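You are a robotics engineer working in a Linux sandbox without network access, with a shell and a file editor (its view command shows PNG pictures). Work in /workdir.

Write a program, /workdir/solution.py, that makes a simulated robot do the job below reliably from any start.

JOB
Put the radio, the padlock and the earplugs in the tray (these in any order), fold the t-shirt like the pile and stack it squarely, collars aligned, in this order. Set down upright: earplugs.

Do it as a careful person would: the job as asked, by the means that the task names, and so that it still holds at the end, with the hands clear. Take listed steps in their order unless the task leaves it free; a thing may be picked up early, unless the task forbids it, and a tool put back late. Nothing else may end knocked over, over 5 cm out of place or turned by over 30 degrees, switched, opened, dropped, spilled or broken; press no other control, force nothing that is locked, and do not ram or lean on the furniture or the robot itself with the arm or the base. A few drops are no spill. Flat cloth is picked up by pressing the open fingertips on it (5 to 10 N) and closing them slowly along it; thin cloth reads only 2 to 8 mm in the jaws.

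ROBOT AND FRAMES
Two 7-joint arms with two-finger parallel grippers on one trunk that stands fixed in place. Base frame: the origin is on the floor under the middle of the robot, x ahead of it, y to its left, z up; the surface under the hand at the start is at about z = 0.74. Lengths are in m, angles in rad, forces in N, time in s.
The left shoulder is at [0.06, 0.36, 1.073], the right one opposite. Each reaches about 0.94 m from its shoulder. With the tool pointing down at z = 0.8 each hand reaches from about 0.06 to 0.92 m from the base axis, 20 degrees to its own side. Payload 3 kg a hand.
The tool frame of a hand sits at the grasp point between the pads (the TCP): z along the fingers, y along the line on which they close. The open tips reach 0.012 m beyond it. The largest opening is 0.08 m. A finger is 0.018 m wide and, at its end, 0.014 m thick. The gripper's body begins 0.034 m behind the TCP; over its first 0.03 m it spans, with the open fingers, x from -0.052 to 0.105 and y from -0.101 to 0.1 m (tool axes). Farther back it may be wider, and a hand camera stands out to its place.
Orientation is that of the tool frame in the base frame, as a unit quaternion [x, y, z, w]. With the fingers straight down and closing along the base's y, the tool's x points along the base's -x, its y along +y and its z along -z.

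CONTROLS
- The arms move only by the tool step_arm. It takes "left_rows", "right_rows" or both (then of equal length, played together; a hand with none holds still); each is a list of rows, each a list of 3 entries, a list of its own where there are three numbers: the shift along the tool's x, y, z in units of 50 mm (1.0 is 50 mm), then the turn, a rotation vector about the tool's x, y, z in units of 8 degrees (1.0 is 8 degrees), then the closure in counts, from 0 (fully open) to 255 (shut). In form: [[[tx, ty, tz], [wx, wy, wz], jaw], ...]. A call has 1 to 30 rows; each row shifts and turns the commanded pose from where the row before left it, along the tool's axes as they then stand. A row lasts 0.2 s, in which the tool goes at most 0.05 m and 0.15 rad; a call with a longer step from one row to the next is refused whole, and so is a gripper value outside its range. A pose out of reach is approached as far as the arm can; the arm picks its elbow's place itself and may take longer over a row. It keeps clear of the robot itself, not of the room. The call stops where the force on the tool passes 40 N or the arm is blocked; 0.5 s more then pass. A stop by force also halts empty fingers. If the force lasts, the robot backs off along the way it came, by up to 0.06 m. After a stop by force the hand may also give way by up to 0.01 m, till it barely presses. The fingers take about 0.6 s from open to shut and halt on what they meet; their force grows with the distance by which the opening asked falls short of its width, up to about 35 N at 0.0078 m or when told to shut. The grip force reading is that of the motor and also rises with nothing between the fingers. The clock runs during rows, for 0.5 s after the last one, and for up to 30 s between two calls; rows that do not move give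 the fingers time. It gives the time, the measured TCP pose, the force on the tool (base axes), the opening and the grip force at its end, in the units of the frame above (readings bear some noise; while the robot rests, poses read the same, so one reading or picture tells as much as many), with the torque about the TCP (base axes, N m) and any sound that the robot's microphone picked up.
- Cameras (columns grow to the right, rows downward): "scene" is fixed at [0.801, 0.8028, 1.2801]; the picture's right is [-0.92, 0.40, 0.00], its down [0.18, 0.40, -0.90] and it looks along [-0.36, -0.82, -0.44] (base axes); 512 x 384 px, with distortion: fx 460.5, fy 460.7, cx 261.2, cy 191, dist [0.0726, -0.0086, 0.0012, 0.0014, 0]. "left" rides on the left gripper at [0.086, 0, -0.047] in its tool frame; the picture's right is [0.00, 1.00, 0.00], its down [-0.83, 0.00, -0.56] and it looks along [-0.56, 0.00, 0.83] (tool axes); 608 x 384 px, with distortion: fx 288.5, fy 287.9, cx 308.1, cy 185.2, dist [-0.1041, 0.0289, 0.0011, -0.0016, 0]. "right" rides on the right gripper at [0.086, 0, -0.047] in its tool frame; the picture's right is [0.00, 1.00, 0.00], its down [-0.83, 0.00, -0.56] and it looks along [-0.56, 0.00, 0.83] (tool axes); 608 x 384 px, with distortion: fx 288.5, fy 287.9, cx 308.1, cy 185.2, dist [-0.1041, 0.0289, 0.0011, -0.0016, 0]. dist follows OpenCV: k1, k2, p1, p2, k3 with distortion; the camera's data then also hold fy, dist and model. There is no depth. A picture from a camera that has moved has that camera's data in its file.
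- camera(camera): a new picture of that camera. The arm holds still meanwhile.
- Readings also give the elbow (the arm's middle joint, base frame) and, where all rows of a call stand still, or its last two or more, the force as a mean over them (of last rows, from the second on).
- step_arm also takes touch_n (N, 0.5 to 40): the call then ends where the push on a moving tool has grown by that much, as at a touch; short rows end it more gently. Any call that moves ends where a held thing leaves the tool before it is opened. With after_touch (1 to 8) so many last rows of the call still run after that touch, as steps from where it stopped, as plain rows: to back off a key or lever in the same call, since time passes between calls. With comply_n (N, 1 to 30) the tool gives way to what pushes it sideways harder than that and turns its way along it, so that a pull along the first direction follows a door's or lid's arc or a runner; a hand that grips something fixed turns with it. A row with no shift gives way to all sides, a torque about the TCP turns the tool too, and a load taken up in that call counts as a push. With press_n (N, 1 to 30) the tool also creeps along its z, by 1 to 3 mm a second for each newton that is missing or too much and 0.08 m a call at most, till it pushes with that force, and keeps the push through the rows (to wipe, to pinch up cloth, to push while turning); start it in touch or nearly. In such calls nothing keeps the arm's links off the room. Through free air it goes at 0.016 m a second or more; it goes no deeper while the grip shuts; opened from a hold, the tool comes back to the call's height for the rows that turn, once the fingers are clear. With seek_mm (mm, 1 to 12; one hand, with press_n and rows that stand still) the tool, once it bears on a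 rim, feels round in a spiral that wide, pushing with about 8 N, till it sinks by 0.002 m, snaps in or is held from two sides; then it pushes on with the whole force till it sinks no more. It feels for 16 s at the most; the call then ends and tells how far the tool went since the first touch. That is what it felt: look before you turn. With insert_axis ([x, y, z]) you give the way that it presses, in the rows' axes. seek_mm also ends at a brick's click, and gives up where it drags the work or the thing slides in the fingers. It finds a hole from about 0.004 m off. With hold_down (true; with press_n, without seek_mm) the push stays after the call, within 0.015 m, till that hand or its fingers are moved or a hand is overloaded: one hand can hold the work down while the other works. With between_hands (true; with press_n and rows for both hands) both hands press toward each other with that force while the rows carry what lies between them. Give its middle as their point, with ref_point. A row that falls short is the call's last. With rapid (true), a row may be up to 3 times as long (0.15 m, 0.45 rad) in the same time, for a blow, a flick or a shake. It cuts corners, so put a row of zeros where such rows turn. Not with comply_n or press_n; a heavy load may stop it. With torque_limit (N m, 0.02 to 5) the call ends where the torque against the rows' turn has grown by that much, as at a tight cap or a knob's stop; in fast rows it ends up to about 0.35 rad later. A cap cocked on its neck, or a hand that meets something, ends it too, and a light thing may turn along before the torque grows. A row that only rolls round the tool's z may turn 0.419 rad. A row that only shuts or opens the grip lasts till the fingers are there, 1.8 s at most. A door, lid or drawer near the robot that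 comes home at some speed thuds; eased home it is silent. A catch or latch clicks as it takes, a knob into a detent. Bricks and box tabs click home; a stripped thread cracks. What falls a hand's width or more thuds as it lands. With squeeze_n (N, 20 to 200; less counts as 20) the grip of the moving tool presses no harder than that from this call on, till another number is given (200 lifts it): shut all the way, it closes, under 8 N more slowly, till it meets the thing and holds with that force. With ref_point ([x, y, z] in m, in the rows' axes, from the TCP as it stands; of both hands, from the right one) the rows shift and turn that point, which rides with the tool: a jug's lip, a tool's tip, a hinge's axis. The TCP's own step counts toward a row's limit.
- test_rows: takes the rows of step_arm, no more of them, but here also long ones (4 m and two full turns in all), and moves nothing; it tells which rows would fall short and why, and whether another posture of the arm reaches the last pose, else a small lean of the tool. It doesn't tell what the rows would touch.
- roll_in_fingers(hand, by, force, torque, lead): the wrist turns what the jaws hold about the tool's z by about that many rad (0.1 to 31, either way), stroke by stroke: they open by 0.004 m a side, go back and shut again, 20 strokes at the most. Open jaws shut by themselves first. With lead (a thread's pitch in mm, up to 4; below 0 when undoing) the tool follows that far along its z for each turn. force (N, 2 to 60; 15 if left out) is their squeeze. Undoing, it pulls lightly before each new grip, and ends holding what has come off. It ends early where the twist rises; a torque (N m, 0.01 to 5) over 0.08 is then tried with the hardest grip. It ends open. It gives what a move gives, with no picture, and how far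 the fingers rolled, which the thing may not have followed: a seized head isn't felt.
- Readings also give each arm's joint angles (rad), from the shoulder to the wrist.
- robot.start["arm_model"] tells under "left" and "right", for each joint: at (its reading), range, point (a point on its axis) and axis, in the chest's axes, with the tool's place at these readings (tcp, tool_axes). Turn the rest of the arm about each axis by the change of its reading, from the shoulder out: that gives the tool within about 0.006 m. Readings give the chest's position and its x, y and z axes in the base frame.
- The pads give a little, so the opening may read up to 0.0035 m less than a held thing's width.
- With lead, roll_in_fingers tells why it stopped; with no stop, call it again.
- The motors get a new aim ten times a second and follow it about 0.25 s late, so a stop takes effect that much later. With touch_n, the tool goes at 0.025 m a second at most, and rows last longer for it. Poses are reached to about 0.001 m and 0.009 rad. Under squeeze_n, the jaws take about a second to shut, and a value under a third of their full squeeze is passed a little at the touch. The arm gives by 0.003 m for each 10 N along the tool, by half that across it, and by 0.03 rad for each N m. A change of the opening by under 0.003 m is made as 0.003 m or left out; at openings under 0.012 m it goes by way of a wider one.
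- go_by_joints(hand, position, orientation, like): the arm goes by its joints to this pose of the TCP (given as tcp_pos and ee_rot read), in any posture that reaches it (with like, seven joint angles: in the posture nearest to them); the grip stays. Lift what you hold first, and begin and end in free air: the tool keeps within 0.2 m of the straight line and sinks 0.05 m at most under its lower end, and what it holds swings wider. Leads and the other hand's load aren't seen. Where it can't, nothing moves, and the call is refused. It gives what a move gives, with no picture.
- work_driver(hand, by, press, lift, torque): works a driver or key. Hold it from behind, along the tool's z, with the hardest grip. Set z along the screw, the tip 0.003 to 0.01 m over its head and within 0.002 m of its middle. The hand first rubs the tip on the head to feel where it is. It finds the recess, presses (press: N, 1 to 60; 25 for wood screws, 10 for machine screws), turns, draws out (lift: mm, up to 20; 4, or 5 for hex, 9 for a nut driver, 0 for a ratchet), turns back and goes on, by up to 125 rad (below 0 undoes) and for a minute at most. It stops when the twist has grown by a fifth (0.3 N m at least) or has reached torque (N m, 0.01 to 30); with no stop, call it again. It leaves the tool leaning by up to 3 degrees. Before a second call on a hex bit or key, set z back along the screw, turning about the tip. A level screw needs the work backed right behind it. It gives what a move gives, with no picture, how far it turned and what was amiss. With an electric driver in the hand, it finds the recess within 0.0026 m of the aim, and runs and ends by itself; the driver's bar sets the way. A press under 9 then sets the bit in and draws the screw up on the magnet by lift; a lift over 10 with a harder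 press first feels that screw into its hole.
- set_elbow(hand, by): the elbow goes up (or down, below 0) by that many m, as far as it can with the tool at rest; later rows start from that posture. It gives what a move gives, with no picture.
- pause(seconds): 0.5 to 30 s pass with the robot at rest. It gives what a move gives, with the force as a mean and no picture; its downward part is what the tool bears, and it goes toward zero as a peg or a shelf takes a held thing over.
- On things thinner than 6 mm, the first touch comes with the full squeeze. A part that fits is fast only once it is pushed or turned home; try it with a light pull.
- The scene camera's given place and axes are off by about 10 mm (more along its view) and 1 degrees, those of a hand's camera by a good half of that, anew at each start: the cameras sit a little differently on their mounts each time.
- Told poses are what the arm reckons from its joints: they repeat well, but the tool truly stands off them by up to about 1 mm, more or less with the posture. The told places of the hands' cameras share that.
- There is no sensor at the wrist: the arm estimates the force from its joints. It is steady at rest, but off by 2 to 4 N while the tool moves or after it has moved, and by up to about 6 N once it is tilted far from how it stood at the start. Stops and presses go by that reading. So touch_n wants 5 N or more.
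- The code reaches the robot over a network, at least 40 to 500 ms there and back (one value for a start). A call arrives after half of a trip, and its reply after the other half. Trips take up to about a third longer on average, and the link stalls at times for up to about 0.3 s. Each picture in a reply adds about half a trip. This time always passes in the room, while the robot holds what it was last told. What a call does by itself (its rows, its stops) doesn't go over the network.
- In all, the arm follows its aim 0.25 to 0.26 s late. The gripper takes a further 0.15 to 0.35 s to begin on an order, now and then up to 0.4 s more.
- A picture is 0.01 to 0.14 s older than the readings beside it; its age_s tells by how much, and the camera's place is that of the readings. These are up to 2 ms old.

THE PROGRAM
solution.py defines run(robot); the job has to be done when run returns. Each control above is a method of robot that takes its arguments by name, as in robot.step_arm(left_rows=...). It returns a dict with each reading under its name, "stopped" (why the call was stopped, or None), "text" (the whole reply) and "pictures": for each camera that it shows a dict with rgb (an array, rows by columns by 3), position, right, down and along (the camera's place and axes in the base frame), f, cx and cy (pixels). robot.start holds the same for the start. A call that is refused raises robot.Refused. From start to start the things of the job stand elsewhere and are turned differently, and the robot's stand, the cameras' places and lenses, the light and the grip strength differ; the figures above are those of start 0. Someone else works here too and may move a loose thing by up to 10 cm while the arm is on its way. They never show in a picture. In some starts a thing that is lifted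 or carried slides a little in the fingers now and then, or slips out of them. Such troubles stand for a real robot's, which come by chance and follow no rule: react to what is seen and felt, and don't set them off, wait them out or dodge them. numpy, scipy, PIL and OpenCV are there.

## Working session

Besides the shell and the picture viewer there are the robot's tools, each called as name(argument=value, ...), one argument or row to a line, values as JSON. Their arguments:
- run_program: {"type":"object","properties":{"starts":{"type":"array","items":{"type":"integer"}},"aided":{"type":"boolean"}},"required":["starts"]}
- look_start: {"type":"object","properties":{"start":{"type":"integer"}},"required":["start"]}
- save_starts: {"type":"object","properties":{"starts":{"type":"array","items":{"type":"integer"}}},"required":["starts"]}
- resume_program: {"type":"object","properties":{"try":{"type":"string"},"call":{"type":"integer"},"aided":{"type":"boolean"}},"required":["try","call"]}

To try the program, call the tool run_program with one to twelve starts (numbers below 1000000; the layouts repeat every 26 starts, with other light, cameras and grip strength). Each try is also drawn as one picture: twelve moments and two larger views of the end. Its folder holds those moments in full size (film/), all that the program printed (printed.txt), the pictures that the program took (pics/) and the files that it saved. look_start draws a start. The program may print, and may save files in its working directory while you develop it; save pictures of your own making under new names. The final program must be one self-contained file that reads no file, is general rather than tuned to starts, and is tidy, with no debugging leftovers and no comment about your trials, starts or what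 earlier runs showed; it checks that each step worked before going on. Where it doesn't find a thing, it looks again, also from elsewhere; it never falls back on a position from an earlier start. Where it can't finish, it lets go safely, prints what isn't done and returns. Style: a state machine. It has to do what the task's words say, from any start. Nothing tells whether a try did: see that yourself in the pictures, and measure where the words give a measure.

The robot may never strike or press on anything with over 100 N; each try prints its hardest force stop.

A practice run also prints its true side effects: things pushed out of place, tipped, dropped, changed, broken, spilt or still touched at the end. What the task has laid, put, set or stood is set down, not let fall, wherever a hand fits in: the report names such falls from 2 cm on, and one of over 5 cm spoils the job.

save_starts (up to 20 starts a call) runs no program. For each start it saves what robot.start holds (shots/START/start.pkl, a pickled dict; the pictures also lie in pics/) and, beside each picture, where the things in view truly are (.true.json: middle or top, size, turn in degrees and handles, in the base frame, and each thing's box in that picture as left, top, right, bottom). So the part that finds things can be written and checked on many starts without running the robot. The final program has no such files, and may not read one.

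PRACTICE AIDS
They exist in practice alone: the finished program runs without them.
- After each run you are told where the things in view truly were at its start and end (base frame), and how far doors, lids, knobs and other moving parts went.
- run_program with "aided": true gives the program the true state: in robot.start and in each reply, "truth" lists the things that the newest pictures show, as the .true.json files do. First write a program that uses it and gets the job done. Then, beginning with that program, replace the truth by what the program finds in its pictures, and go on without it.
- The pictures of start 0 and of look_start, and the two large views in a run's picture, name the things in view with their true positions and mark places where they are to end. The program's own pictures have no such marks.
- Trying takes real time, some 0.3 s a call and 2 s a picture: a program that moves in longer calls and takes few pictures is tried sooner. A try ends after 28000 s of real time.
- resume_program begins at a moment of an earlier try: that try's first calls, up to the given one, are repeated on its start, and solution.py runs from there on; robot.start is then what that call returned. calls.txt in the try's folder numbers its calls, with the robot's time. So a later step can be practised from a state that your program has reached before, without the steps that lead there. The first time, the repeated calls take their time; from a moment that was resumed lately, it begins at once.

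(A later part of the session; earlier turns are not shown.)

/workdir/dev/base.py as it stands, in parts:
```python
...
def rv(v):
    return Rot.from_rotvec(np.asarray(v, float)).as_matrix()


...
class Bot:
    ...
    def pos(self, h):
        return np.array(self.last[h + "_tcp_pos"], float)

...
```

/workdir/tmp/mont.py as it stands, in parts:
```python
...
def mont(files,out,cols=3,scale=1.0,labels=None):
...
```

run_program(
  starts=[0,1,5,6,9,12,15,17,18,19,21,25],
  aided=true,
)

```text
start 0: the program ran to its end; ended at 11 s after 9 calls; force stops 0; side effects: none; picture: runs/004_start0/film.png
truly, at the start (base frame, m): radio middle [0.536, -0.379, 0.755], turned -14.0 degrees; shirt tray top [0.74, -0.4, 0.744], turned -90.0 degrees; padlock middle [0.516, -0.151, 0.75], turned 160.0 degrees; earplugs middle [0.525, 0.301, 0.762], turned 152.0 degrees; blue t-shirt middle [0.75, 0.031, 0.77], its own corners (two of the hem, then the upper outer ends) [[0.67, 0.021, 0.742], [0.75, 0.001, 0.744], [0.771, -0.053, 0.741], [0.665, 0.093, 0.741]], the middle of its top edge [0.851, 0.046, 0.749], 18% lying open; tray middle [0.74, -0.4, 0.76], turned -90.0 degrees
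truly, at the end (base frame, m): radio middle [0.536, -0.379, 0.755], turned -14.0 degrees; shirt tray top [0.74, -0.4, 0.744], turned -90.0 degrees; padlock middle [0.516, -0.151, 0.75], turned 160.0 degrees; earplugs middle [0.525, 0.301, 0.762], turned 152.0 degrees; blue t-shirt middle [0.75, 0.031, 0.77], its own corners (two of the hem, then the upper outer ends) [[0.67, 0.021, 0.742], [0.75, 0.001, 0.744], [0.771, -0.053, 0.741], [0.665, 0.093, 0.741]], the middle of its top edge [0.851, 0.046, 0.749], 18% lying open; folded blue t-shirt middle [0.784, 0.327, 0.771], turned -72.0 degrees; tray middle [0.74, -0.4, 0.76], turned -90.0 degrees; folded blue t-shirt middle [0.793, 0.34, 0.75], turned -74.0 degrees
[2.4|2s] move stop=None l:[0.45 0.3  1.33] g0.0800 F[-1.  -0.2 -2.7] r:[ 0.45 -0.22  1.33] g0.0800 F[ 1.1 -0.6 -0.1]
[0.295, -0.339, -0.115, 1.728, -0.01, 1.895, 0.185] [0.124, -0.283, 0.154, 1.674, 0.087, 1.89, 0.291] [0.0488, -0.3489, 1.3989]
[5.7|8s] move stop=None l:[0.601 0.42  1.12 ] g0.0800 F[-1.6  0.2 -0.5] r:[ 0.58  -0.12   1.119] g0.0800 F[ 0.  -0.5  1.6]
[0.291, -0.026, -0.367, 1.967, -0.115, 1.232, -1.237] [0.101, 0.047, 0.339, 1.887, -0.017, 1.213, 1.641] [0.149, -0.323, 1.385]
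[10.6|15s] move stop=None l:[0.6   0.2   1.121] g0.0800 F[ 0.5 -0.3 -1.9] r:[ 0.58  -0.26   1.119] g0.0800 F[ 0.1 -0.2  0.4]
[0.428, 0.023, -0.171, 1.909, 0.113, 1.225, 1.424] [0.019, -0.093, 0.164, 2.051, 0.019, 1.178, -1.021] [0.112, -0.3461, 1.3949]

start 1: the program ran to its end; ended at 10 s after 9 calls; force stops 0; side effects: none; picture: runs/004_start1/film.png
truly, at the start (base frame, m): radio middle [0.486, -0.376, 0.755], turned -168.0 degrees; shirt tray top [0.69, -0.45, 0.744], turned -90.0 degrees; padlock middle [0.588, -0.174, 0.75], turned -59.0 degrees; earplugs middle [0.466, 0.152, 0.762], turned -84.0 degrees; blue t-shirt middle [0.709, -0.026, 0.77], its own corners (two of the hem, then the upper outer ends) [[0.642, 0.02, 0.742], [0.688, -0.049, 0.744], [0.668, -0.102, 0.741], [0.687, 0.077, 0.741]], the middle of its top edge [0.793, -0.083, 0.749], 17% lying open; tray middle [0.69, -0.45, 0.76], turned -90.0 degrees; folded blue t-shirt middle [0.652, 0.3, 0.771], turned -98.0 degrees; folded blue t-shirt middle [0.661, 0.295, 0.75], turned -101.0 degrees
truly, at the end (base frame, m): radio middle [0.486, -0.376, 0.755], turned -168.0 degrees; padlock middle [0.588, -0.174, 0.75], turned -59.0 degrees; earplugs middle [0.466, 0.152, 0.762], turned -84.0 degrees; blue t-shirt middle [0.709, -0.026, 0.77], its own corners (two of the hem, then the upper outer ends) [[0.642, 0.02, 0.742], [0.688, -0.049, 0.744], [0.668, -0.102, 0.741], [0.687, 0.077, 0.741]], the middle of its top edge [0.793, -0.083, 0.749], 17% lying open; folded blue t-shirt middle [0.652, 0.3, 0.771], turned -98.0 degrees; folded blue t-shirt middle [0.661, 0.295, 0.75], turned -101.0 degrees; tray middle [0.69, -0.45, 0.76], turned -90.0 degrees
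[2.9|3s] move stop=None l:[0.451 0.299 1.329] g0.0801 F[-1.7  0.5 -0.4] r:[ 0.45  -0.221  1.33 ] g0.0801 F[ 0.9  1.  -0.4]
[0.241, -0.333, -0.075, 1.726, 0.0, 1.894, 0.171] [0.108, -0.283, 0.164, 1.676, 0.091, 1.89, 0.284] [0.0488, -0.3481, 1.3989]
[5.5|8s] move stop=None l:[0.601 0.42  1.12 ] g0.0801 F[-1.8  1.4  0.9] r:[ 0.581 -0.12   1.121] g0.0801 F[ 0.4  1.  -1. ]
[0.239, -0.03, -0.316, 1.97, -0.11, 1.227, -1.241] [0.086, 0.052, 0.354, 1.88, -0.021, 1.216, 1.651] [0.1511, -0.324, 1.3849]
[9.9|15s] move stop=None l:[0.601 0.2   1.12 ] g0.0801 F[-0.8  1.1  0.9] r:[ 0.581 -0.26   1.12 ] g0.0801 F[ 0.2  0.5 -1.2]
[0.384, 0.026, -0.129, 1.908, 0.112, 1.222, 1.426] [0.003, -0.087, 0.178, 2.044, 0.021, 1.182, -1.03] [0.1129, -0.345, 1.3948]

start 5: the program ran to its end; ended at 11 s after 9 calls; force stops 0; side effects: none; picture: runs/004_start5/film.png
truly, at the start (base frame, m): radio middle [0.604, -0.161, 0.755], turned -174.0 degrees; shirt tray top [0.69, -0.35, 0.744], turned -90.0 degrees; padlock middle [0.498, -0.034, 0.75], turned 49.0 degrees; earplugs middle [0.555, 0.22, 0.762], turned 3.0 degrees; blue t-shirt middle [0.723, 0.127, 0.77], its own corners (two of the hem, then the upper outer ends) [[0.648, 0.155, 0.742], [0.71, 0.1, 0.744], [0.704, 0.043, 0.741], [0.676, 0.221, 0.741]], the middle of its top edge [0.82, 0.094, 0.749], 18% lying open; folded blue t-shirt middle [0.686, 0.529, 0.771], turned -74.0 degrees; tray middle [0.69, -0.35, 0.76], turned -90.0 degrees
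truly, at the end (base frame, m): radio middle [0.604, -0.161, 0.755], turned -174.0 degrees; shirt tray top [0.69, -0.35, 0.744], turned -90.0 degrees; padlock middle [0.498, -0.034, 0.75], turned 49.0 degrees; earplugs middle [0.555, 0.22, 0.762], turned 3.0 degrees; blue t-shirt middle [0.723, 0.127, 0.77], its own corners (two of the hem, then the upper outer ends) [[0.648, 0.155, 0.742], [0.71, 0.1, 0.744], [0.704, 0.043, 0.741], [0.676, 0.221, 0.741]], the middle of its top edge [0.82, 0.094, 0.749], 18% lying open; tray middle [0.69, -0.35, 0.76], turned -90.0 degrees
[2.7|2s] move stop=None l:[0.45 0.3  1.33] g0.0801 F[-0.6 -1.4  0.8] r:[ 0.45 -0.22  1.33] g0.0801 F[ 0.  -0.9 -1.3]
[0.101, -0.33, 0.028, 1.723, 0.031, 1.901, 0.134] [0.168, -0.279, 0.119, 1.674, 0.075, 1.892, 0.298] [0.0499, -0.352, 1.3989]
[5.7|7s] move stop=None l:[0.601 0.42  1.12 ] g0.0801 F[0.3 0.2 2. ] r:[ 0.581 -0.12   1.12 ] g0.0801 F[ 0.8 -0.9  0.4]
[0.11, -0.028, -0.185, 1.969, -0.112, 1.229, -1.239] [0.141, 0.049, 0.295, 1.883, -0.012, 1.211, 1.642] [0.15, -0.3229, 1.3848]
[10.9|14s] move stop=None l:[0.6   0.201 1.121] g0.0801 F[ 2.2 -1.4  0.6] r:[ 0.58 -0.26  1.12] g0.0801 F[ 1.7 -0.2 -1.1]
[0.267, 0.023, -0.012, 1.911, 0.108, 1.225, 1.417] [0.056, -0.089, 0.131, 2.044, 0.012, 1.185, -1.019] [0.1129, -0.3461, 1.395]

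start 6: the program ran to its end; ended at 10 s after 9 calls; force stops 0; side effects: none; picture: runs/004_start6/film.png
truly, at the start (base frame, m): radio middle [0.5, -0.138, 0.755], turned -142.0 degrees; shirt tray top [0.69, -0.35, 0.744], turned -90.0 degrees; padlock middle [0.534, 0.016, 0.75], turned -123.0 degrees; earplugs middle [0.525, 0.23, 0.762], turned -81.0 degrees; blue t-shirt middle [0.649, 0.078, 0.77], its own corners (two of the hem, then the upper outer ends) [[0.57, 0.091, 0.742], [0.641, 0.049, 0.744], [0.646, -0.008, 0.741], [0.585, 0.161, 0.741]], the middle of its top edge [0.75, 0.063, 0.749], 18% lying open; tray middle [0.69, -0.35, 0.76], turned -90.0 degrees; folded blue t-shirt middle [0.78, 0.406, 0.771], turned -65.0 degrees; folded blue t-shirt middle [0.788, 0.414, 0.75], turned -67.0 degrees
truly, at the end (base frame, m): radio middle [0.5, -0.138, 0.755], turned -142.0 degrees; shirt tray top [0.69, -0.35, 0.744], turned -90.0 degrees; padlock middle [0.534, 0.016, 0.75], turned -123.0 degrees; earplugs middle [0.525, 0.23, 0.762], turned -81.0 degrees; blue t-shirt middle [0.649, 0.078, 0.77], its own corners (two of the hem, then the upper outer ends) [[0.57, 0.091, 0.742], [0.641, 0.049, 0.744], [0.646, -0.008, 0.741], [0.585, 0.161, 0.741]], the middle of its top edge [0.75, 0.063, 0.749], 18% lying open; tray middle [0.69, -0.35, 0.76], turned -90.0 degrees; folded blue t-shirt middle [0.78, 0.406, 0.771], turned -65.0 degrees
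[2.1|2s] move stop=None l:[0.45 0.3  1.33] g0.0799 F[ 0.3 -0.6 -0.4] r:[ 0.45  -0.221  1.329] g0.0799 F[-0.4 -0.2  1. ]
[0.145, -0.335, -0.005, 1.73, 0.023, 1.894, 0.143] [0.141, -0.29, 0.138, 1.684, 0.086, 1.881, 0.291] [0.0472, -0.35, 1.3992]
[5.5|7s] move stop=None l:[0.6   0.421 1.121] g0.0799 F[ 0.2 -1.4  1.1] r:[ 0.579 -0.121  1.12 ] g0.0799 F[ 0.5 -0.1  0.3]
[0.152, -0.031, -0.227, 1.97, -0.117, 1.234, -1.234] [0.117, 0.047, 0.323, 1.885, -0.021, 1.218, 1.648] [0.1491, -0.323, 1.3851]
[10.1|12s] move stop=None l:[0.6   0.2   1.121] g0.0799 F[ 0.   0.4 -1.2] r:[ 0.58 -0.26  1.12] g0.0799 F[-0.3 -0.7  0. ]
[0.302, 0.021, -0.045, 1.913, 0.11, 1.222, 1.424] [0.033, -0.089, 0.15, 2.044, 0.019, 1.183, -1.025] [0.1129, -0.346, 1.395]

start 9: the program ran to its end; ended at 11 s after 9 calls; force stops 0; side effects: none; picture: runs/004_start9/film.png
truly, at the start (base frame, m): radio middle [0.457, -0.486, 0.755], turned -180.0 degrees; shirt tray top [0.69, -0.65, 0.744], turned -90.0 degrees; padlock middle [0.575, -0.361, 0.75], turned 135.0 degrees; earplugs middle [0.562, -0.021, 0.762], turned 49.0 degrees; blue t-shirt middle [0.667, -0.166, 0.77], its own corners (two of the hem, then the upper outer ends) [[0.601, -0.119, 0.742], [0.646, -0.188, 0.744], [0.625, -0.241, 0.741], [0.647, -0.063, 0.741]], the middle of its top edge [0.75, -0.224, 0.749], 18% lying open; folded blue t-shirt middle [0.685, 0.224, 0.771], turned -92.0 degrees; folded blue t-shirt middle [0.694, 0.225, 0.75], turned -95.0 degrees
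truly, at the end (base frame, m): radio middle [0.457, -0.486, 0.755], turned -180.0 degrees; padlock middle [0.575, -0.361, 0.75], turned 135.0 degrees; earplugs middle [0.562, -0.021, 0.762], turned 49.0 degrees; blue t-shirt middle [0.667, -0.166, 0.77], its own corners (two of the hem, then the upper outer ends) [[0.601, -0.119, 0.742], [0.646, -0.188, 0.744], [0.625, -0.241, 0.741], [0.647, -0.063, 0.741]], the middle of its top edge [0.75, -0.224, 0.749], 18% lying open; folded blue t-shirt middle [0.685, 0.224, 0.771], turned -92.0 degrees; folded blue t-shirt middle [0.694, 0.225, 0.75], turned -95.0 degrees; licence key case middle [0.62, 0.407, 0.748], turned 3.0 degrees; bus coupler middle [0.505, 0.407, 0.748], turned -2.0 degrees
truly, parts that move: brown mailer right inner wall turns from 90 (shut) to 0 (open) degrees: -0 at the start, -0 to -0 on the way, -0 at the end; brown mailer right wall top turns from 90 (shut) to 0 (open) degrees: -0 at the start, -0 to -0 on the way, -0 at the end; brown mailer right outer wall turns from 90 (shut) to 0 (open) degrees: -0 at the start, -0 to -0 on the way, -0 at the end; brown mailer right back ear turns from 90 (shut) to 0 (open) degrees: 0 at the start, 0 to 0 on the way, 0 at the end; brown mailer right front ear turns from 90 (shut) to 0 (open) degrees: -0 at the start, -0 to -0 on the way, -0 at the end; brown mailer right lid wing turns from 90 (shut) to 0 (open) degrees: 0 at the start, 0 to 0 on the way, 0 at the end
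[2.8|3s] move stop=None l:[0.45  0.299 1.33 ] g0.0800 F[-1.7  0.2  0.9] r:[ 0.45  -0.22   1.329] g0.0800 F[-0.6  0.  -0.8]
[0.415, -0.344, -0.208, 1.728, -0.035, 1.894, 0.213] [0.154, -0.286, 0.131, 1.681, 0.08, 1.885, 0.291] [0.0479, -0.3509, 1.399]
[6.3|9s] move stop=None l:[0.599 0.422 1.12 ] g0.0800 F[ 0.1 -0.3 -0.6] r:[ 0.58 -0.12  1.12] g0.0800 F[0.5 0.1 0.3]
[0.457, -0.035, -0.531, 1.972, -0.126, 1.236, -1.229] [0.126, 0.047, 0.311, 1.885, -0.012, 1.215, 1.642] [0.1499, -0.3231, 1.385]
[10.8|17s] move stop=None l:[0.6  0.2  1.12] g0.0800 F[-1.8 -1.5  0.1] r:[ 0.581 -0.261  1.12 ] g0.0800 F[-0.8 -0.2 -0.4]
[0.578, 0.023, -0.321, 1.913, 0.113, 1.22, 1.419] [0.04, -0.086, 0.143, 2.04, 0.016, 1.189, -1.021] [0.1139, -0.3458, 1.395]

start 12: the program ran to its end; ended at 14 s after 9 calls; force stops 0; side effects: none; picture: runs/004_start12/film.png
truly, at the start (base frame, m): radio middle [0.348, -0.288, 0.755], turned 147.0 degrees; shirt tray top [0.54, -0.4, 0.744], turned -90.0 degrees; padlock middle [0.351, -0.09, 0.75], turned 116.0 degrees; earplugs middle [0.404, 0.324, 0.762], turned -136.0 degrees; blue t-shirt middle [0.484, 0.048, 0.77], its own corners (two of the hem, then the upper outer ends) [[0.407, 0.071, 0.742], [0.472, 0.02, 0.744], [0.47, -0.037, 0.741], [0.432, 0.139, 0.741]], the middle of its top edge [0.583, 0.02, 0.749], 18% lying open; tray middle [0.54, -0.4, 0.76], turned -90.0 degrees; folded blue t-shirt middle [0.601, 0.466, 0.771], turned -88.0 degrees; folded blue t-shirt middle [0.61, 0.471, 0.75], turned -90.0 degrees
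truly, at the end (base frame, m): radio middle [0.348, -0.288, 0.755], turned 147.0 degrees; shirt tray top [0.54, -0.4, 0.744], turned -90.0 degrees; padlock middle [0.351, -0.09, 0.75], turned 116.0 degrees; earplugs middle [0.404, 0.324, 0.762], turned -136.0 degrees; blue t-shirt middle [0.484, 0.048, 0.77], its own corners (two of the hem, then the upper outer ends) [[0.407, 0.071, 0.742], [0.472, 0.02, 0.744], [0.47, -0.037, 0.741], [0.432, 0.139, 0.741]], the middle of its top edge [0.583, 0.02, 0.749], 18% lying open; tray middle [0.54, -0.4, 0.76], turned -90.0 degrees; folded blue t-shirt middle [0.601, 0.466, 0.771], turned -88.0 degrees
[2.7|3s] move stop=None l:[0.45 0.3  1.33] g0.0799 F[ 1.5  0.1 -1. ] r:[ 0.45  -0.221  1.33 ] g0.0799 F[ 0.4  0.4 -0.2]
[0.197, -0.337, -0.044, 1.731, 0.01, 1.892, 0.155] [0.155, -0.29, 0.129, 1.684, 0.08, 1.881, 0.297] [0.0472, -0.351, 1.399]
[7.1|10s] move stop=None l:[0.599 0.421 1.12 ] g0.0799 F[ 0.1  1.1 -1.9] r:[ 0.578 -0.12   1.119] g0.0799 F[ 0.2  0.5 -0.1]
[0.199, -0.031, -0.276, 1.972, -0.113, 1.236, -1.237] [0.129, 0.045, 0.307, 1.888, -0.012, 1.216, 1.639] [0.149, -0.323, 1.3851]
[13.3|18s] move stop=None l:[0.6   0.201 1.12 ] g0.0799 F[-1.3  1.6 -1.3] r:[ 0.58  -0.259  1.12 ] g0.0799 F[-0.9  0.3  0.4]
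[0.344, 0.023, -0.087, 1.913, 0.108, 1.222, 1.417] [0.047, -0.087, 0.141, 2.042, 0.012, 1.183, -1.019] [0.113, -0.346, 1.3952]

start 15: the program ran to its end; ended at 11 s after 9 calls; force stops 0; side effects: none; picture: runs/004_start15/film.png
truly, at the start (base frame, m): radio middle [0.596, -0.127, 0.755], turned 64.0 degrees; shirt tray top [0.619, -0.356, 0.744], turned -160.0 degrees; padlock middle [0.528, 0.115, 0.75], turned -110.0 degrees; earplugs middle [0.512, 0.26, 0.762], turned -104.0 degrees; blue t-shirt middle [0.753, 0.137, 0.77], its own corners (two of the hem, then the upper outer ends) [[0.683, 0.176, 0.742], [0.735, 0.112, 0.744], [0.72, 0.057, 0.741], [0.722, 0.237, 0.741]], the middle of its top edge [0.843, 0.088, 0.749], 18% lying open; tray middle [0.619, -0.356, 0.76], turned -160.0 degrees; folded blue t-shirt middle [0.772, 0.467, 0.771], turned -84.0 degrees; folded blue t-shirt middle [0.784, 0.476, 0.75], turned -87.0 degrees
truly, at the end (base frame, m): radio middle [0.596, -0.127, 0.755], turned 64.0 degrees; shirt tray top [0.619, -0.356, 0.744], turned -160.0 degrees; padlock middle [0.528, 0.115, 0.75], turned -110.0 degrees; earplugs middle [0.512, 0.26, 0.762], turned -104.0 degrees; blue t-shirt middle [0.753, 0.137, 0.77], its own corners (two of the hem, then the upper outer ends) [[0.683, 0.176, 0.742], [0.735, 0.112, 0.744], [0.72, 0.057, 0.741], [0.722, 0.237, 0.741]], the middle of its top edge [0.843, 0.088, 0.749], 18% lying open; tray middle [0.619, -0.356, 0.76], turned -160.0 degrees
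[2.2|2s] move stop=None l:[0.45 0.3  1.33] g0.0800 F[-0.6  0.4  2.7] r:[ 0.45 -0.22  1.33] g0.0800 F[-1.4  2.4  0.3]
[0.084, -0.339, 0.042, 1.733, 0.035, 1.888, 0.127] [0.129, -0.286, 0.148, 1.679, 0.086, 1.885, 0.293] [0.048, -0.349, 1.399]
[5.7|7s] move stop=None l:[0.598 0.421 1.121] g0.0800 F[-1.  -1.1  2.3] r:[ 0.578 -0.119  1.12 ] g0.0800 F[-0.4  2.2  0.6]
[0.094, -0.031, -0.173, 1.969, -0.112, 1.239, -1.236] [0.108, 0.044, 0.333, 1.89, -0.017, 1.21, 1.644] [0.1482, -0.3229, 1.3849]
[11.1|13s] move stop=None l:[0.6   0.201 1.119] g0.0800 F[-1.2  1.1  2.9] r:[ 0.58 -0.26  1.12] g0.0800 F[-1.   1.7  1.7]
[0.251, 0.023, 0.005, 1.916, 0.105, 1.216, 1.417] [0.023, -0.082, 0.162, 2.035, 0.012, 1.197, -1.019] [0.115, -0.345, 1.3952]

start 17: the program ran to its end; ended at 13 s after 9 calls; force stops 0; side effects: none; picture: runs/004_start17/film.png
truly, at the start (base frame, m): radio middle [0.432, -0.154, 0.755], turned -79.0 degrees; shirt tray top [0.54, -0.4, 0.744], turned -90.0 degrees; padlock middle [0.358, -0.267, 0.75], turned 28.0 degrees; earplugs middle [0.323, 0.426, 0.762], turned 114.0 degrees; blue t-shirt middle [0.528, 0.002, 0.77], its own corners (two of the hem, then the upper outer ends) [[0.451, 0.023, 0.742], [0.517, -0.027, 0.744], [0.515, -0.084, 0.741], [0.474, 0.092, 0.741]], the middle of its top edge [0.627, -0.024, 0.749], 18% lying open; tray middle [0.54, -0.4, 0.76], turned -90.0 degrees; folded blue t-shirt middle [0.539, 0.471, 0.771], turned -88.0 degrees
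truly, at the end (base frame, m): radio middle [0.432, -0.154, 0.755], turned -79.0 degrees; padlock middle [0.358, -0.267, 0.75], turned 28.0 degrees; earplugs middle [0.323, 0.426, 0.762], turned 114.0 degrees; blue t-shirt middle [0.528, 0.002, 0.77], its own corners (two of the hem, then the upper outer ends) [[0.451, 0.023, 0.742], [0.517, -0.027, 0.744], [0.515, -0.084, 0.741], [0.474, 0.092, 0.741]], the middle of its top edge [0.627, -0.024, 0.749], 18% lying open; tray middle [0.54, -0.4, 0.76], turned -90.0 degrees; folded blue t-shirt middle [0.539, 0.471, 0.771], turned -88.0 degrees
[2.3|2s] move stop=None l:[0.449 0.3   1.33 ] g0.0800 F[-0.8 -0.8 -0.9] r:[ 0.45 -0.22  1.33] g0.0800 F[0.2 0.2 0.7]
[0.208, -0.339, -0.052, 1.73, 0.009, 1.894, 0.161] [0.077, -0.291, 0.192, 1.682, 0.096, 1.883, 0.278] [0.046, -0.3451, 1.3991]
[6.1|8s] move stop=None l:[0.6   0.421 1.12 ] g0.0800 F[-0.2 -1.3 -0.8] r:[ 0.58 -0.12  1.12] g0.0800 F[0.2 0.  0.4]
[0.209, -0.03, -0.286, 1.97, -0.113, 1.232, -1.241] [0.054, 0.049, 0.386, 1.885, -0.019, 1.216, 1.653] [0.15, -0.3239, 1.3851]
[11.6|15s] move stop=None l:[0.6   0.199 1.12 ] g0.0800 F[-0.9  0.4 -1.9] r:[ 0.581 -0.26   1.12 ] g0.0800 F[0.  0.5 0.6]
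[0.358, 0.021, -0.099, 1.916, 0.108, 1.213, 1.426] [-0.024, -0.087, 0.206, 2.04, 0.023, 1.187, -1.031] [0.1141, -0.344, 1.3952]

start 18: the program ran to its end; ended at 11 s after 9 calls; force stops 0; side effects: none; picture: runs/004_start18/film.png
truly, at the start (base frame, m): radio middle [0.598, -0.402, 0.755], turned 125.0 degrees; shirt tray top [0.79, -0.5, 0.744], turned -90.0 degrees; padlock middle [0.564, -0.186, 0.75], turned -123.0 degrees; earplugs middle [0.564, 0.015, 0.762], turned -81.0 degrees; blue t-shirt middle [0.707, -0.076, 0.77], its own corners (two of the hem, then the upper outer ends) [[0.628, -0.06, 0.742], [0.698, -0.105, 0.744], [0.701, -0.162, 0.741], [0.647, 0.01, 0.741]], the middle of its top edge [0.808, -0.094, 0.749], 18% lying open; folded blue t-shirt middle [0.815, 0.321, 0.771], turned -112.0 degrees; folded blue t-shirt middle [0.825, 0.324, 0.75], turned -114.0 degrees
truly, at the end (base frame, m): radio middle [0.598, -0.402, 0.755], turned 125.0 degrees; padlock middle [0.564, -0.186, 0.75], turned -123.0 degrees; earplugs middle [0.564, 0.015, 0.762], turned -81.0 degrees; blue t-shirt middle [0.707, -0.076, 0.77], its own corners (two of the hem, then the upper outer ends) [[0.628, -0.06, 0.742], [0.698, -0.105, 0.744], [0.701, -0.162, 0.741], [0.647, 0.01, 0.741]], the middle of its top edge [0.808, -0.094, 0.749], 18% lying open; folded blue t-shirt middle [0.815, 0.321, 0.771], turned -112.0 degrees; folded blue t-shirt middle [0.825, 0.324, 0.75], turned -114.0 degrees
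truly, parts that move: brown mailer right inner wall turns from 90 (shut) to 0 (open) degrees: -0 at the start, -0 to -0 on the way, -0 at the end
[2.6|3s] move stop=None l:[0.45 0.3  1.33] g0.0801 F[ 0.2  0.8 -1. ] r:[ 0.449 -0.221  1.33 ] g0.0801 F[ 0.  -0.1 -0.6]
[0.248, -0.34, -0.082, 1.733, 0.002, 1.888, 0.169] [0.086, -0.291, 0.182, 1.681, 0.094, 1.885, 0.281] [0.046, -0.3459, 1.399]
[6.2|7s] move stop=None l:[0.599 0.421 1.12 ] g0.0801 F[ 0.7  1.3 -1.2] r:[ 0.578 -0.12   1.119] g0.0801 F[ 0.2 -0.8 -2.7]
[0.244, -0.031, -0.319, 1.972, -0.12, 1.234, -1.23] [0.066, 0.045, 0.375, 1.89, -0.019, 1.215, 1.641] [0.1489, -0.324, 1.3849]
[10.9|13s] move stop=None l:[0.6  0.2  1.12] g0.0801 F[ 0.8  2.2 -0.7] r:[ 0.58 -0.26  1.12] g0.0801 F[-0.5  0.6 -1.9]
[0.387, 0.026, -0.133, 1.906, 0.113, 1.229, 1.414] [-0.014, -0.087, 0.195, 2.042, 0.021, 1.189, -1.026] [0.113, -0.345, 1.395]

start 19: the program ran to its end; ended at 11 s after 9 calls; force stops 0; side effects: none; picture: runs/004_start19/film.png
truly, at the start (base frame, m): radio middle [0.583, -0.29, 0.755], turned 11.0 degrees; shirt tray top [0.79, -0.35, 0.744], turned -90.0 degrees; padlock middle [0.719, -0.164, 0.75], turned -28.0 degrees; earplugs middle [0.602, 0.357, 0.762], turned 65.0 degrees; blue t-shirt middle [0.759, 0.129, 0.77], its own corners (two of the hem, then the upper outer ends) [[0.689, 0.168, 0.742], [0.742, 0.104, 0.744], [0.727, 0.049, 0.741], [0.727, 0.229, 0.741]], the middle of its top edge [0.85, 0.082, 0.749], 18% lying open
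truly, at the end (base frame, m): radio middle [0.583, -0.29, 0.755], turned 11.0 degrees; shirt tray top [0.79, -0.35, 0.744], turned -90.0 degrees; padlock middle [0.719, -0.164, 0.75], turned -28.0 degrees; earplugs middle [0.602, 0.357, 0.762], turned 65.0 degrees; blue t-shirt middle [0.759, 0.129, 0.77], its own corners (two of the hem, then the upper outer ends) [[0.689, 0.168, 0.742], [0.742, 0.104, 0.744], [0.727, 0.049, 0.741], [0.727, 0.229, 0.741]], the middle of its top edge [0.85, 0.082, 0.749], 18% lying open; tray middle [0.79, -0.35, 0.76], turned -90.0 degrees
[2.2|3s] move stop=None l:[0.45  0.299 1.33 ] g0.0800 F[ 1.   0.9 -2.5] r:[ 0.449 -0.22   1.329] g0.0800 F[-0.3 -0.4 -0.2]
[0.251, -0.333, -0.084, 1.724, 0.0, 1.897, 0.173] [0.14, -0.29, 0.14, 1.686, 0.084, 1.881, 0.295] [0.047, -0.35, 1.3991]
[5.7|8s] move stop=None l:[0.599 0.421 1.12 ] g0.0800 F[ 1.7  1.3 -1.8] r:[ 0.579 -0.119  1.12 ] g0.0800 F[-1.  -1.9 -0.1]
[0.248, -0.033, -0.326, 1.974, -0.112, 1.23, -1.239] [0.115, 0.047, 0.323, 1.887, -0.012, 1.215, 1.639] [0.149, -0.323, 1.385]
[11.0|16s] move stop=None l:[0.601 0.2   1.12 ] g0.0800 F[ 1.4  1.1 -1.8] r:[ 0.58 -0.26  1.12] g0.0800 F[ 0.5 -0.3  1.4]
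[0.393, 0.026, -0.134, 1.908, 0.103, 1.225, 1.419] [0.031, -0.087, 0.154, 2.042, 0.014, 1.187, -1.021] [0.1131, -0.3462, 1.3949]

start 21: the program ran to its end; ended at 10 s after 9 calls; force stops 1, the hardest at 46 N; side effects: none; picture: runs/004_start21/film.png
truly, at the start (base frame, m): radio middle [0.691, 0.108, 0.755], turned -125.0 degrees; shirt tray top [0.877, 0.24, 0.744], turned -45.0 degrees; padlock middle [0.626, 0.294, 0.75], turned -163.0 degrees; earplugs middle [0.373, 0.595, 0.762], turned 36.0 degrees; blue t-shirt middle [0.607, 0.508, 0.77], its own corners (two of the hem, then the upper outer ends) [[0.549, 0.451, 0.742], [0.625, 0.483, 0.744], [0.674, 0.453, 0.741], [0.502, 0.505, 0.741]], the middle of its top edge [0.679, 0.58, 0.75], 17% lying open; folded blue t-shirt middle [0.313, 0.815, 0.771], turned -12.0 degrees; folded blue t-shirt middle [0.31, 0.825, 0.75], turned -15.0 degrees
truly, at the end (base frame, m): radio middle [0.691, 0.108, 0.755], turned -125.0 degrees; shirt tray top [0.877, 0.24, 0.744], turned -45.0 degrees; padlock middle [0.626, 0.294, 0.75], turned -163.0 degrees; earplugs middle [0.373, 0.595, 0.762], turned 36.0 degrees; blue t-shirt middle [0.607, 0.508, 0.77], its own corners (two of the hem, then the upper outer ends) [[0.549, 0.451, 0.742], [0.625, 0.483, 0.744], [0.674, 0.453, 0.741], [0.502, 0.505, 0.741]], the middle of its top edge [0.679, 0.58, 0.75], 17% lying open
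[2.4|3s] move stop=None l:[0.449 0.3   1.33 ] g0.0800 F[ 0.   0.  -0.5] r:[ 0.45 -0.22  1.33] g0.0800 F[-0.8  0.  -1.8]
[-0.4, -0.375, 0.403, 1.726, 0.141, 1.908, 0.003] [0.442, -0.283, -0.098, 1.679, 0.023, 1.881, 0.354] [0.0547, -0.3711, 1.3992]
[5.8|8s] move stop=None l:[0.599 0.419 1.12 ] g0.0800 F[ 0.2 -2.6 -0.9] r:[ 0.579 -0.12   1.119] g0.0800 F[-0.5  0.9 -1.4]
[-0.33, -0.033, 0.246, 1.974, -0.087, 1.229, -1.25] [0.386, 0.044, 0.045, 1.89, 0.0, 1.211, 1.635] [0.148, -0.3199, 1.385]
[9.2|14s] move stop=stopped in row 13 (right hand): the force on the tool passed its limit at 46 N (the readings are from after the stop); the commanded pose is now the measured one l:[0.6   0.278 1.12 ] g0.0800 F[-1.1 -2.5 -0.7] r:[ 0.57  -0.203  1.118] g0.0800 F[-4.3  1.9  0.1]
[-0.201, 0.019, 0.339, 1.902, 0.042, 1.312, 0.473] [0.312, -0.091, -0.005, 2.061, -0.031, 1.138, 0.044] [0.1109, -0.3439, 1.3951]

start 25: the program ran to its end; ended at 13 s after 9 calls; force stops 0; side effects: none; picture: runs/004_start25/film.png
truly, at the start (base frame, m): radio middle [0.39, -0.657, 0.755], turned 128.0 degrees; shirt tray top [0.59, -0.55, 0.744], turned -90.0 degrees; padlock middle [0.405, -0.271, 0.75], turned -4.0 degrees; earplugs middle [0.382, 0.122, 0.762], turned 103.0 degrees; blue t-shirt middle [0.569, -0.146, 0.77], its own corners (two of the hem, then the upper outer ends) [[0.488, -0.14, 0.742], [0.562, -0.177, 0.744], [0.572, -0.233, 0.741], [0.499, -0.068, 0.741]], the middle of its top edge [0.67, -0.153, 0.749], 18% lying open; tray middle [0.59, -0.55, 0.76], turned -90.0 degrees; folded blue t-shirt middle [0.542, 0.312, 0.771], turned -77.0 degrees
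truly, at the end (base frame, m): radio middle [0.39, -0.657, 0.755], turned 128.0 degrees; shirt tray top [0.59, -0.55, 0.744], turned -90.0 degrees; padlock middle [0.405, -0.271, 0.75], turned -4.0 degrees; earplugs middle [0.382, 0.122, 0.762], turned 103.0 degrees; blue t-shirt middle [0.569, -0.146, 0.77], its own corners (two of the hem, then the upper outer ends) [[0.488, -0.14, 0.742], [0.562, -0.177, 0.744], [0.572, -0.233, 0.741], [0.499, -0.068, 0.741]], the middle of its top edge [0.67, -0.153, 0.749], 18% lying open; folded blue t-shirt middle [0.542, 0.312, 0.771], turned -77.0 degrees; folded blue t-shirt middle [0.552, 0.325, 0.75], turned -80.0 degrees
truly, parts that move: brown mailer right inner wall turns from 90 (shut) to 0 (open) degrees: -0 at the start, -0 to -0 on the way, -0 at the end
[3.4|3s] move stop=None l:[0.451 0.299 1.33 ] g0.0799 F[ 0.8 -0.4 -1. ] r:[ 0.449 -0.22   1.331] g0.0799 F[ 0.3  0.8 -0.1]
[0.271, -0.33, -0.099, 1.719, -0.002, 1.901, 0.175] [0.297, -0.279, 0.016, 1.672, 0.056, 1.89, 0.33] [0.0519, -0.3611, 1.4]
[7.2|9s] move stop=None l:[0.599 0.422 1.122] g0.0799 F[ 0.5 -0.7 -1.5] r:[ 0.58  -0.12   1.118] g0.0799 F[ 0.7  0.2 -0.3]
[0.265, -0.038, -0.34, 1.976, -0.122, 1.225, -1.229] [0.258, 0.045, 0.178, 1.892, -0.012, 1.203, 1.637] [0.1481, -0.3209, 1.385]
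[11.9|19s] move stop=None l:[0.601 0.201 1.12 ] g0.0799 F[ 1.3  0.5 -1.2] r:[ 0.58  -0.261  1.12 ] g0.0799 F[ 0.8  1.7 -1.2]
[0.401, 0.023, -0.148, 1.911, 0.115, 1.222, 1.417] [0.162, -0.089, 0.026, 2.046, 0.0, 1.183, -1.019] [0.1128, -0.349, 1.3952]
```

```bash
cd /workdir; ls -l --time-style=full-iso runs; ls runs/*start0; cat runs/*start5/printed.txt
```

```text
total 52
drwxr-xr-x 4 agent agent 4096 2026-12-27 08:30:20.788915709 +0000 003_start4
drwxr-xr-x 4 agent agent 4096 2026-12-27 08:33:18.868907711 +0000 004_start0
drwxr-xr-x 4 agent agent 4096 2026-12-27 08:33:16.392907823 +0000 004_start1
drwxr-xr-x 4 agent agent 4096 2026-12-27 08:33:17.004907795 +0000 004_start12
drwxr-xr-x 4 agent agent 4096 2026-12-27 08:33:56.196906035 +0000 004_start15
drwxr-xr-x 4 agent agent 4096 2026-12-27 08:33:57.412905980 +0000 004_start17
drwxr-xr-x 4 agent agent 4096 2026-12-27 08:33:59.376905892 +0000 004_start18
drwxr-xr-x 4 agent agent 4096 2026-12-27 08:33:16.608907813 +0000 004_start19
drwxr-xr-x 4 agent agent 4096 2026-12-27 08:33:57.020905998 +0000 004_start21
drwxr-xr-x 4 agent agent 4096 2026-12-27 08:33:24.464907460 +0000 004_start25
drwxr-xr-x 4 agent agent 4096 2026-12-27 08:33:53.940906136 +0000 004_start5
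drwxr-xr-x 4 agent agent 4096 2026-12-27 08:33:56.740906011 +0000 004_start6
drwxr-xr-x 4 agent agent 4096 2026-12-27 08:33:22.116907566 +0000 004_start9
calls.txt
film
film.png
pics
printed.txt
solution.py
survey.pkl
[2.7|2s] move stop=None l:[0.45 0.3  1.33] g0.0801 F[-0.6 -1.4  0.8] r:[ 0.45 -0.22  1.33] g0.0801 F[ 0.  -0.9 -1.3]
[0.101, -0.33, 0.028, 1.723, 0.031, 1.901, 0.134] [0.168, -0.279, 0.119, 1.674, 0.075, 1.892, 0.298] [0.0499, -0.352, 1.3989]
[5.7|7s] move stop=None l:[0.601 0.42  1.12 ] g0.0801 F[0.3 0.2 2. ] r:[ 0.581 -0.12   1.12 ] g0.0801 F[ 0.8 -0.9  0.4]
[0.11, -0.028, -0.185, 1.969, -0.112, 1.229, -1.239] [0.141, 0.049, 0.295, 1.883, -0.012, 1.211, 1.642] [0.15, -0.3229, 1.3848]
[10.9|14s] move stop=None l:[0.6   0.201 1.121] g0.0801 F[ 2.2 -1.4  0.6] r:[ 0.58 -0.26  1.12] g0.0801 F[ 1.7 -0.2 -1.1]
[0.267, 0.023, -0.012, 1.911, 0.108, 1.225, 1.417] [0.056, -0.089, 0.131, 2.044, 0.012, 1.185, -1.019] [0.1129, -0.3461, 1.395]
```

```bash
cd /workdir; cat > dev/cam.py <<'E'


class View:
    """A picture with its camera model."""

    def __init__(self, pic, shift=(0, 0, 0), turn=(0, 0, 0)):
        self.rgb = np.ascontiguousarray(pic["rgb"])
        axes = np.array([pic["right"], pic["down"], pic["along"]], float).T
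        u, _, vt = np.linalg.svd(axes)
        axes = u @ vt
        self.pos = np.array(pic["position"], float) + axes @ np.asarray(shift, float)
        self.R = axes @ rv(turn)
        self.K = np.array([[pic["f"], 0, pic["cx"]], [0, pic.get("fy", pic["f"]), pic["cy"]], [0, 0, 1.0]])
        self.dist = np.array(pic.get("dist", np.zeros(5)), float)

    def project(self, pts):
        c = (np.asarray(pts, float) - self.pos) @ self.R
        z = np.maximum(c[..., 2], 1e-3)
        x, y = c[..., 0] / z, c[..., 1] / z
        r2 = np.minimum(x * x + y * y, 3.0)
        k1, k2, p1, p2, k3 = self.dist
        g = 1 + r2 * (k1 + r2 * (k2 + r2 * k3))
        u = x * g + 2 * p1 * x * y + p2 * (r2 + 2 * x * x)
        v = y * g + p1 * (r2 + 2 * y * y) + 2 * p2 * x * y
        out = np.stack([u * self.K[0, 0] + self.K[0, 2], v * self.K[1, 1] + self.K[1, 2]], -1)
        out[(c[..., 2] < 0.01) | (r2 >= 3.0)] = -1000
        return out

    def rays(self, px):
        px = np.asarray(px, float).reshape(-1, 1, 2)
        n = cv2.undistortPointsIter(px, self.K, self.dist, None, None, (3, 30, 1e-6)).reshape(-1, 2)
        return np.c_[n, np.ones(len(n))] @ self.R.T

    def on_plane(self, px, z):
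        d = self.rays(px)
        return self.pos + d * ((z - self.pos[2]) / d[:, 2])[:, None]
E
cat > tmp/top.py <<'E'
import sys,pickle,glob
exec(open('dev/base.py').read()+open('dev/cam.py').read())
sys.path.insert(0,'tmp');from mont import mont
def topmap(v,x0=0.1,x1=1.3,y0=-0.9,y1=1.1,res=0.0035,z=0.74):
    xs=np.arange(x1,x0,-res);ys=np.arange(y1,y0,-res)
    X,Y=np.meshgrid(xs,ys,indexing='ij')
    p=v.project(np.stack([X,Y,np.full_like(X,z)],-1)).astype(np.float32)
    return cv2.remap(v.rgb,p[...,0],p[...,1],cv2.INTER_LINEAR),X,Y
if __name__=='__main__':
  ims=[];labs=[]
  for d in sorted(glob.glob('runs/004_start*')):
    out,T=pickle.load(open(d+'/survey.pkl','rb'))
    a,X,Y=topmap(View(out[0][1]));b,_,_=topmap(View(out[1][1]))
    m=np.where((Y>0.05)[...,None],a,b)[...,::-1].copy()
    for s in(0.36,-0.36):
        cv2.circle(m,(int((1.1-s)/0.0035),int((1.3-0.06)/0.0035)),int(0.8/0.0035),(0,255,255),1)
    for x in np.arange(0.2,1.3,0.1):
        for y in np.arange(-0.8,1.1,0.1): cv2.circle(m,(int((1.1-y)/0.0035),int((1.3-x)/0.0035)),1+int(abs(y)<1e-3 or abs(x-0.5)<1e-3),(255,255,255),-1)
    ims.append(m);labs.append(d)
  mont(ims,'tmp/a.png',3,1,labs)
E
python3 tmp/top.py
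```

```text
(no output)
```

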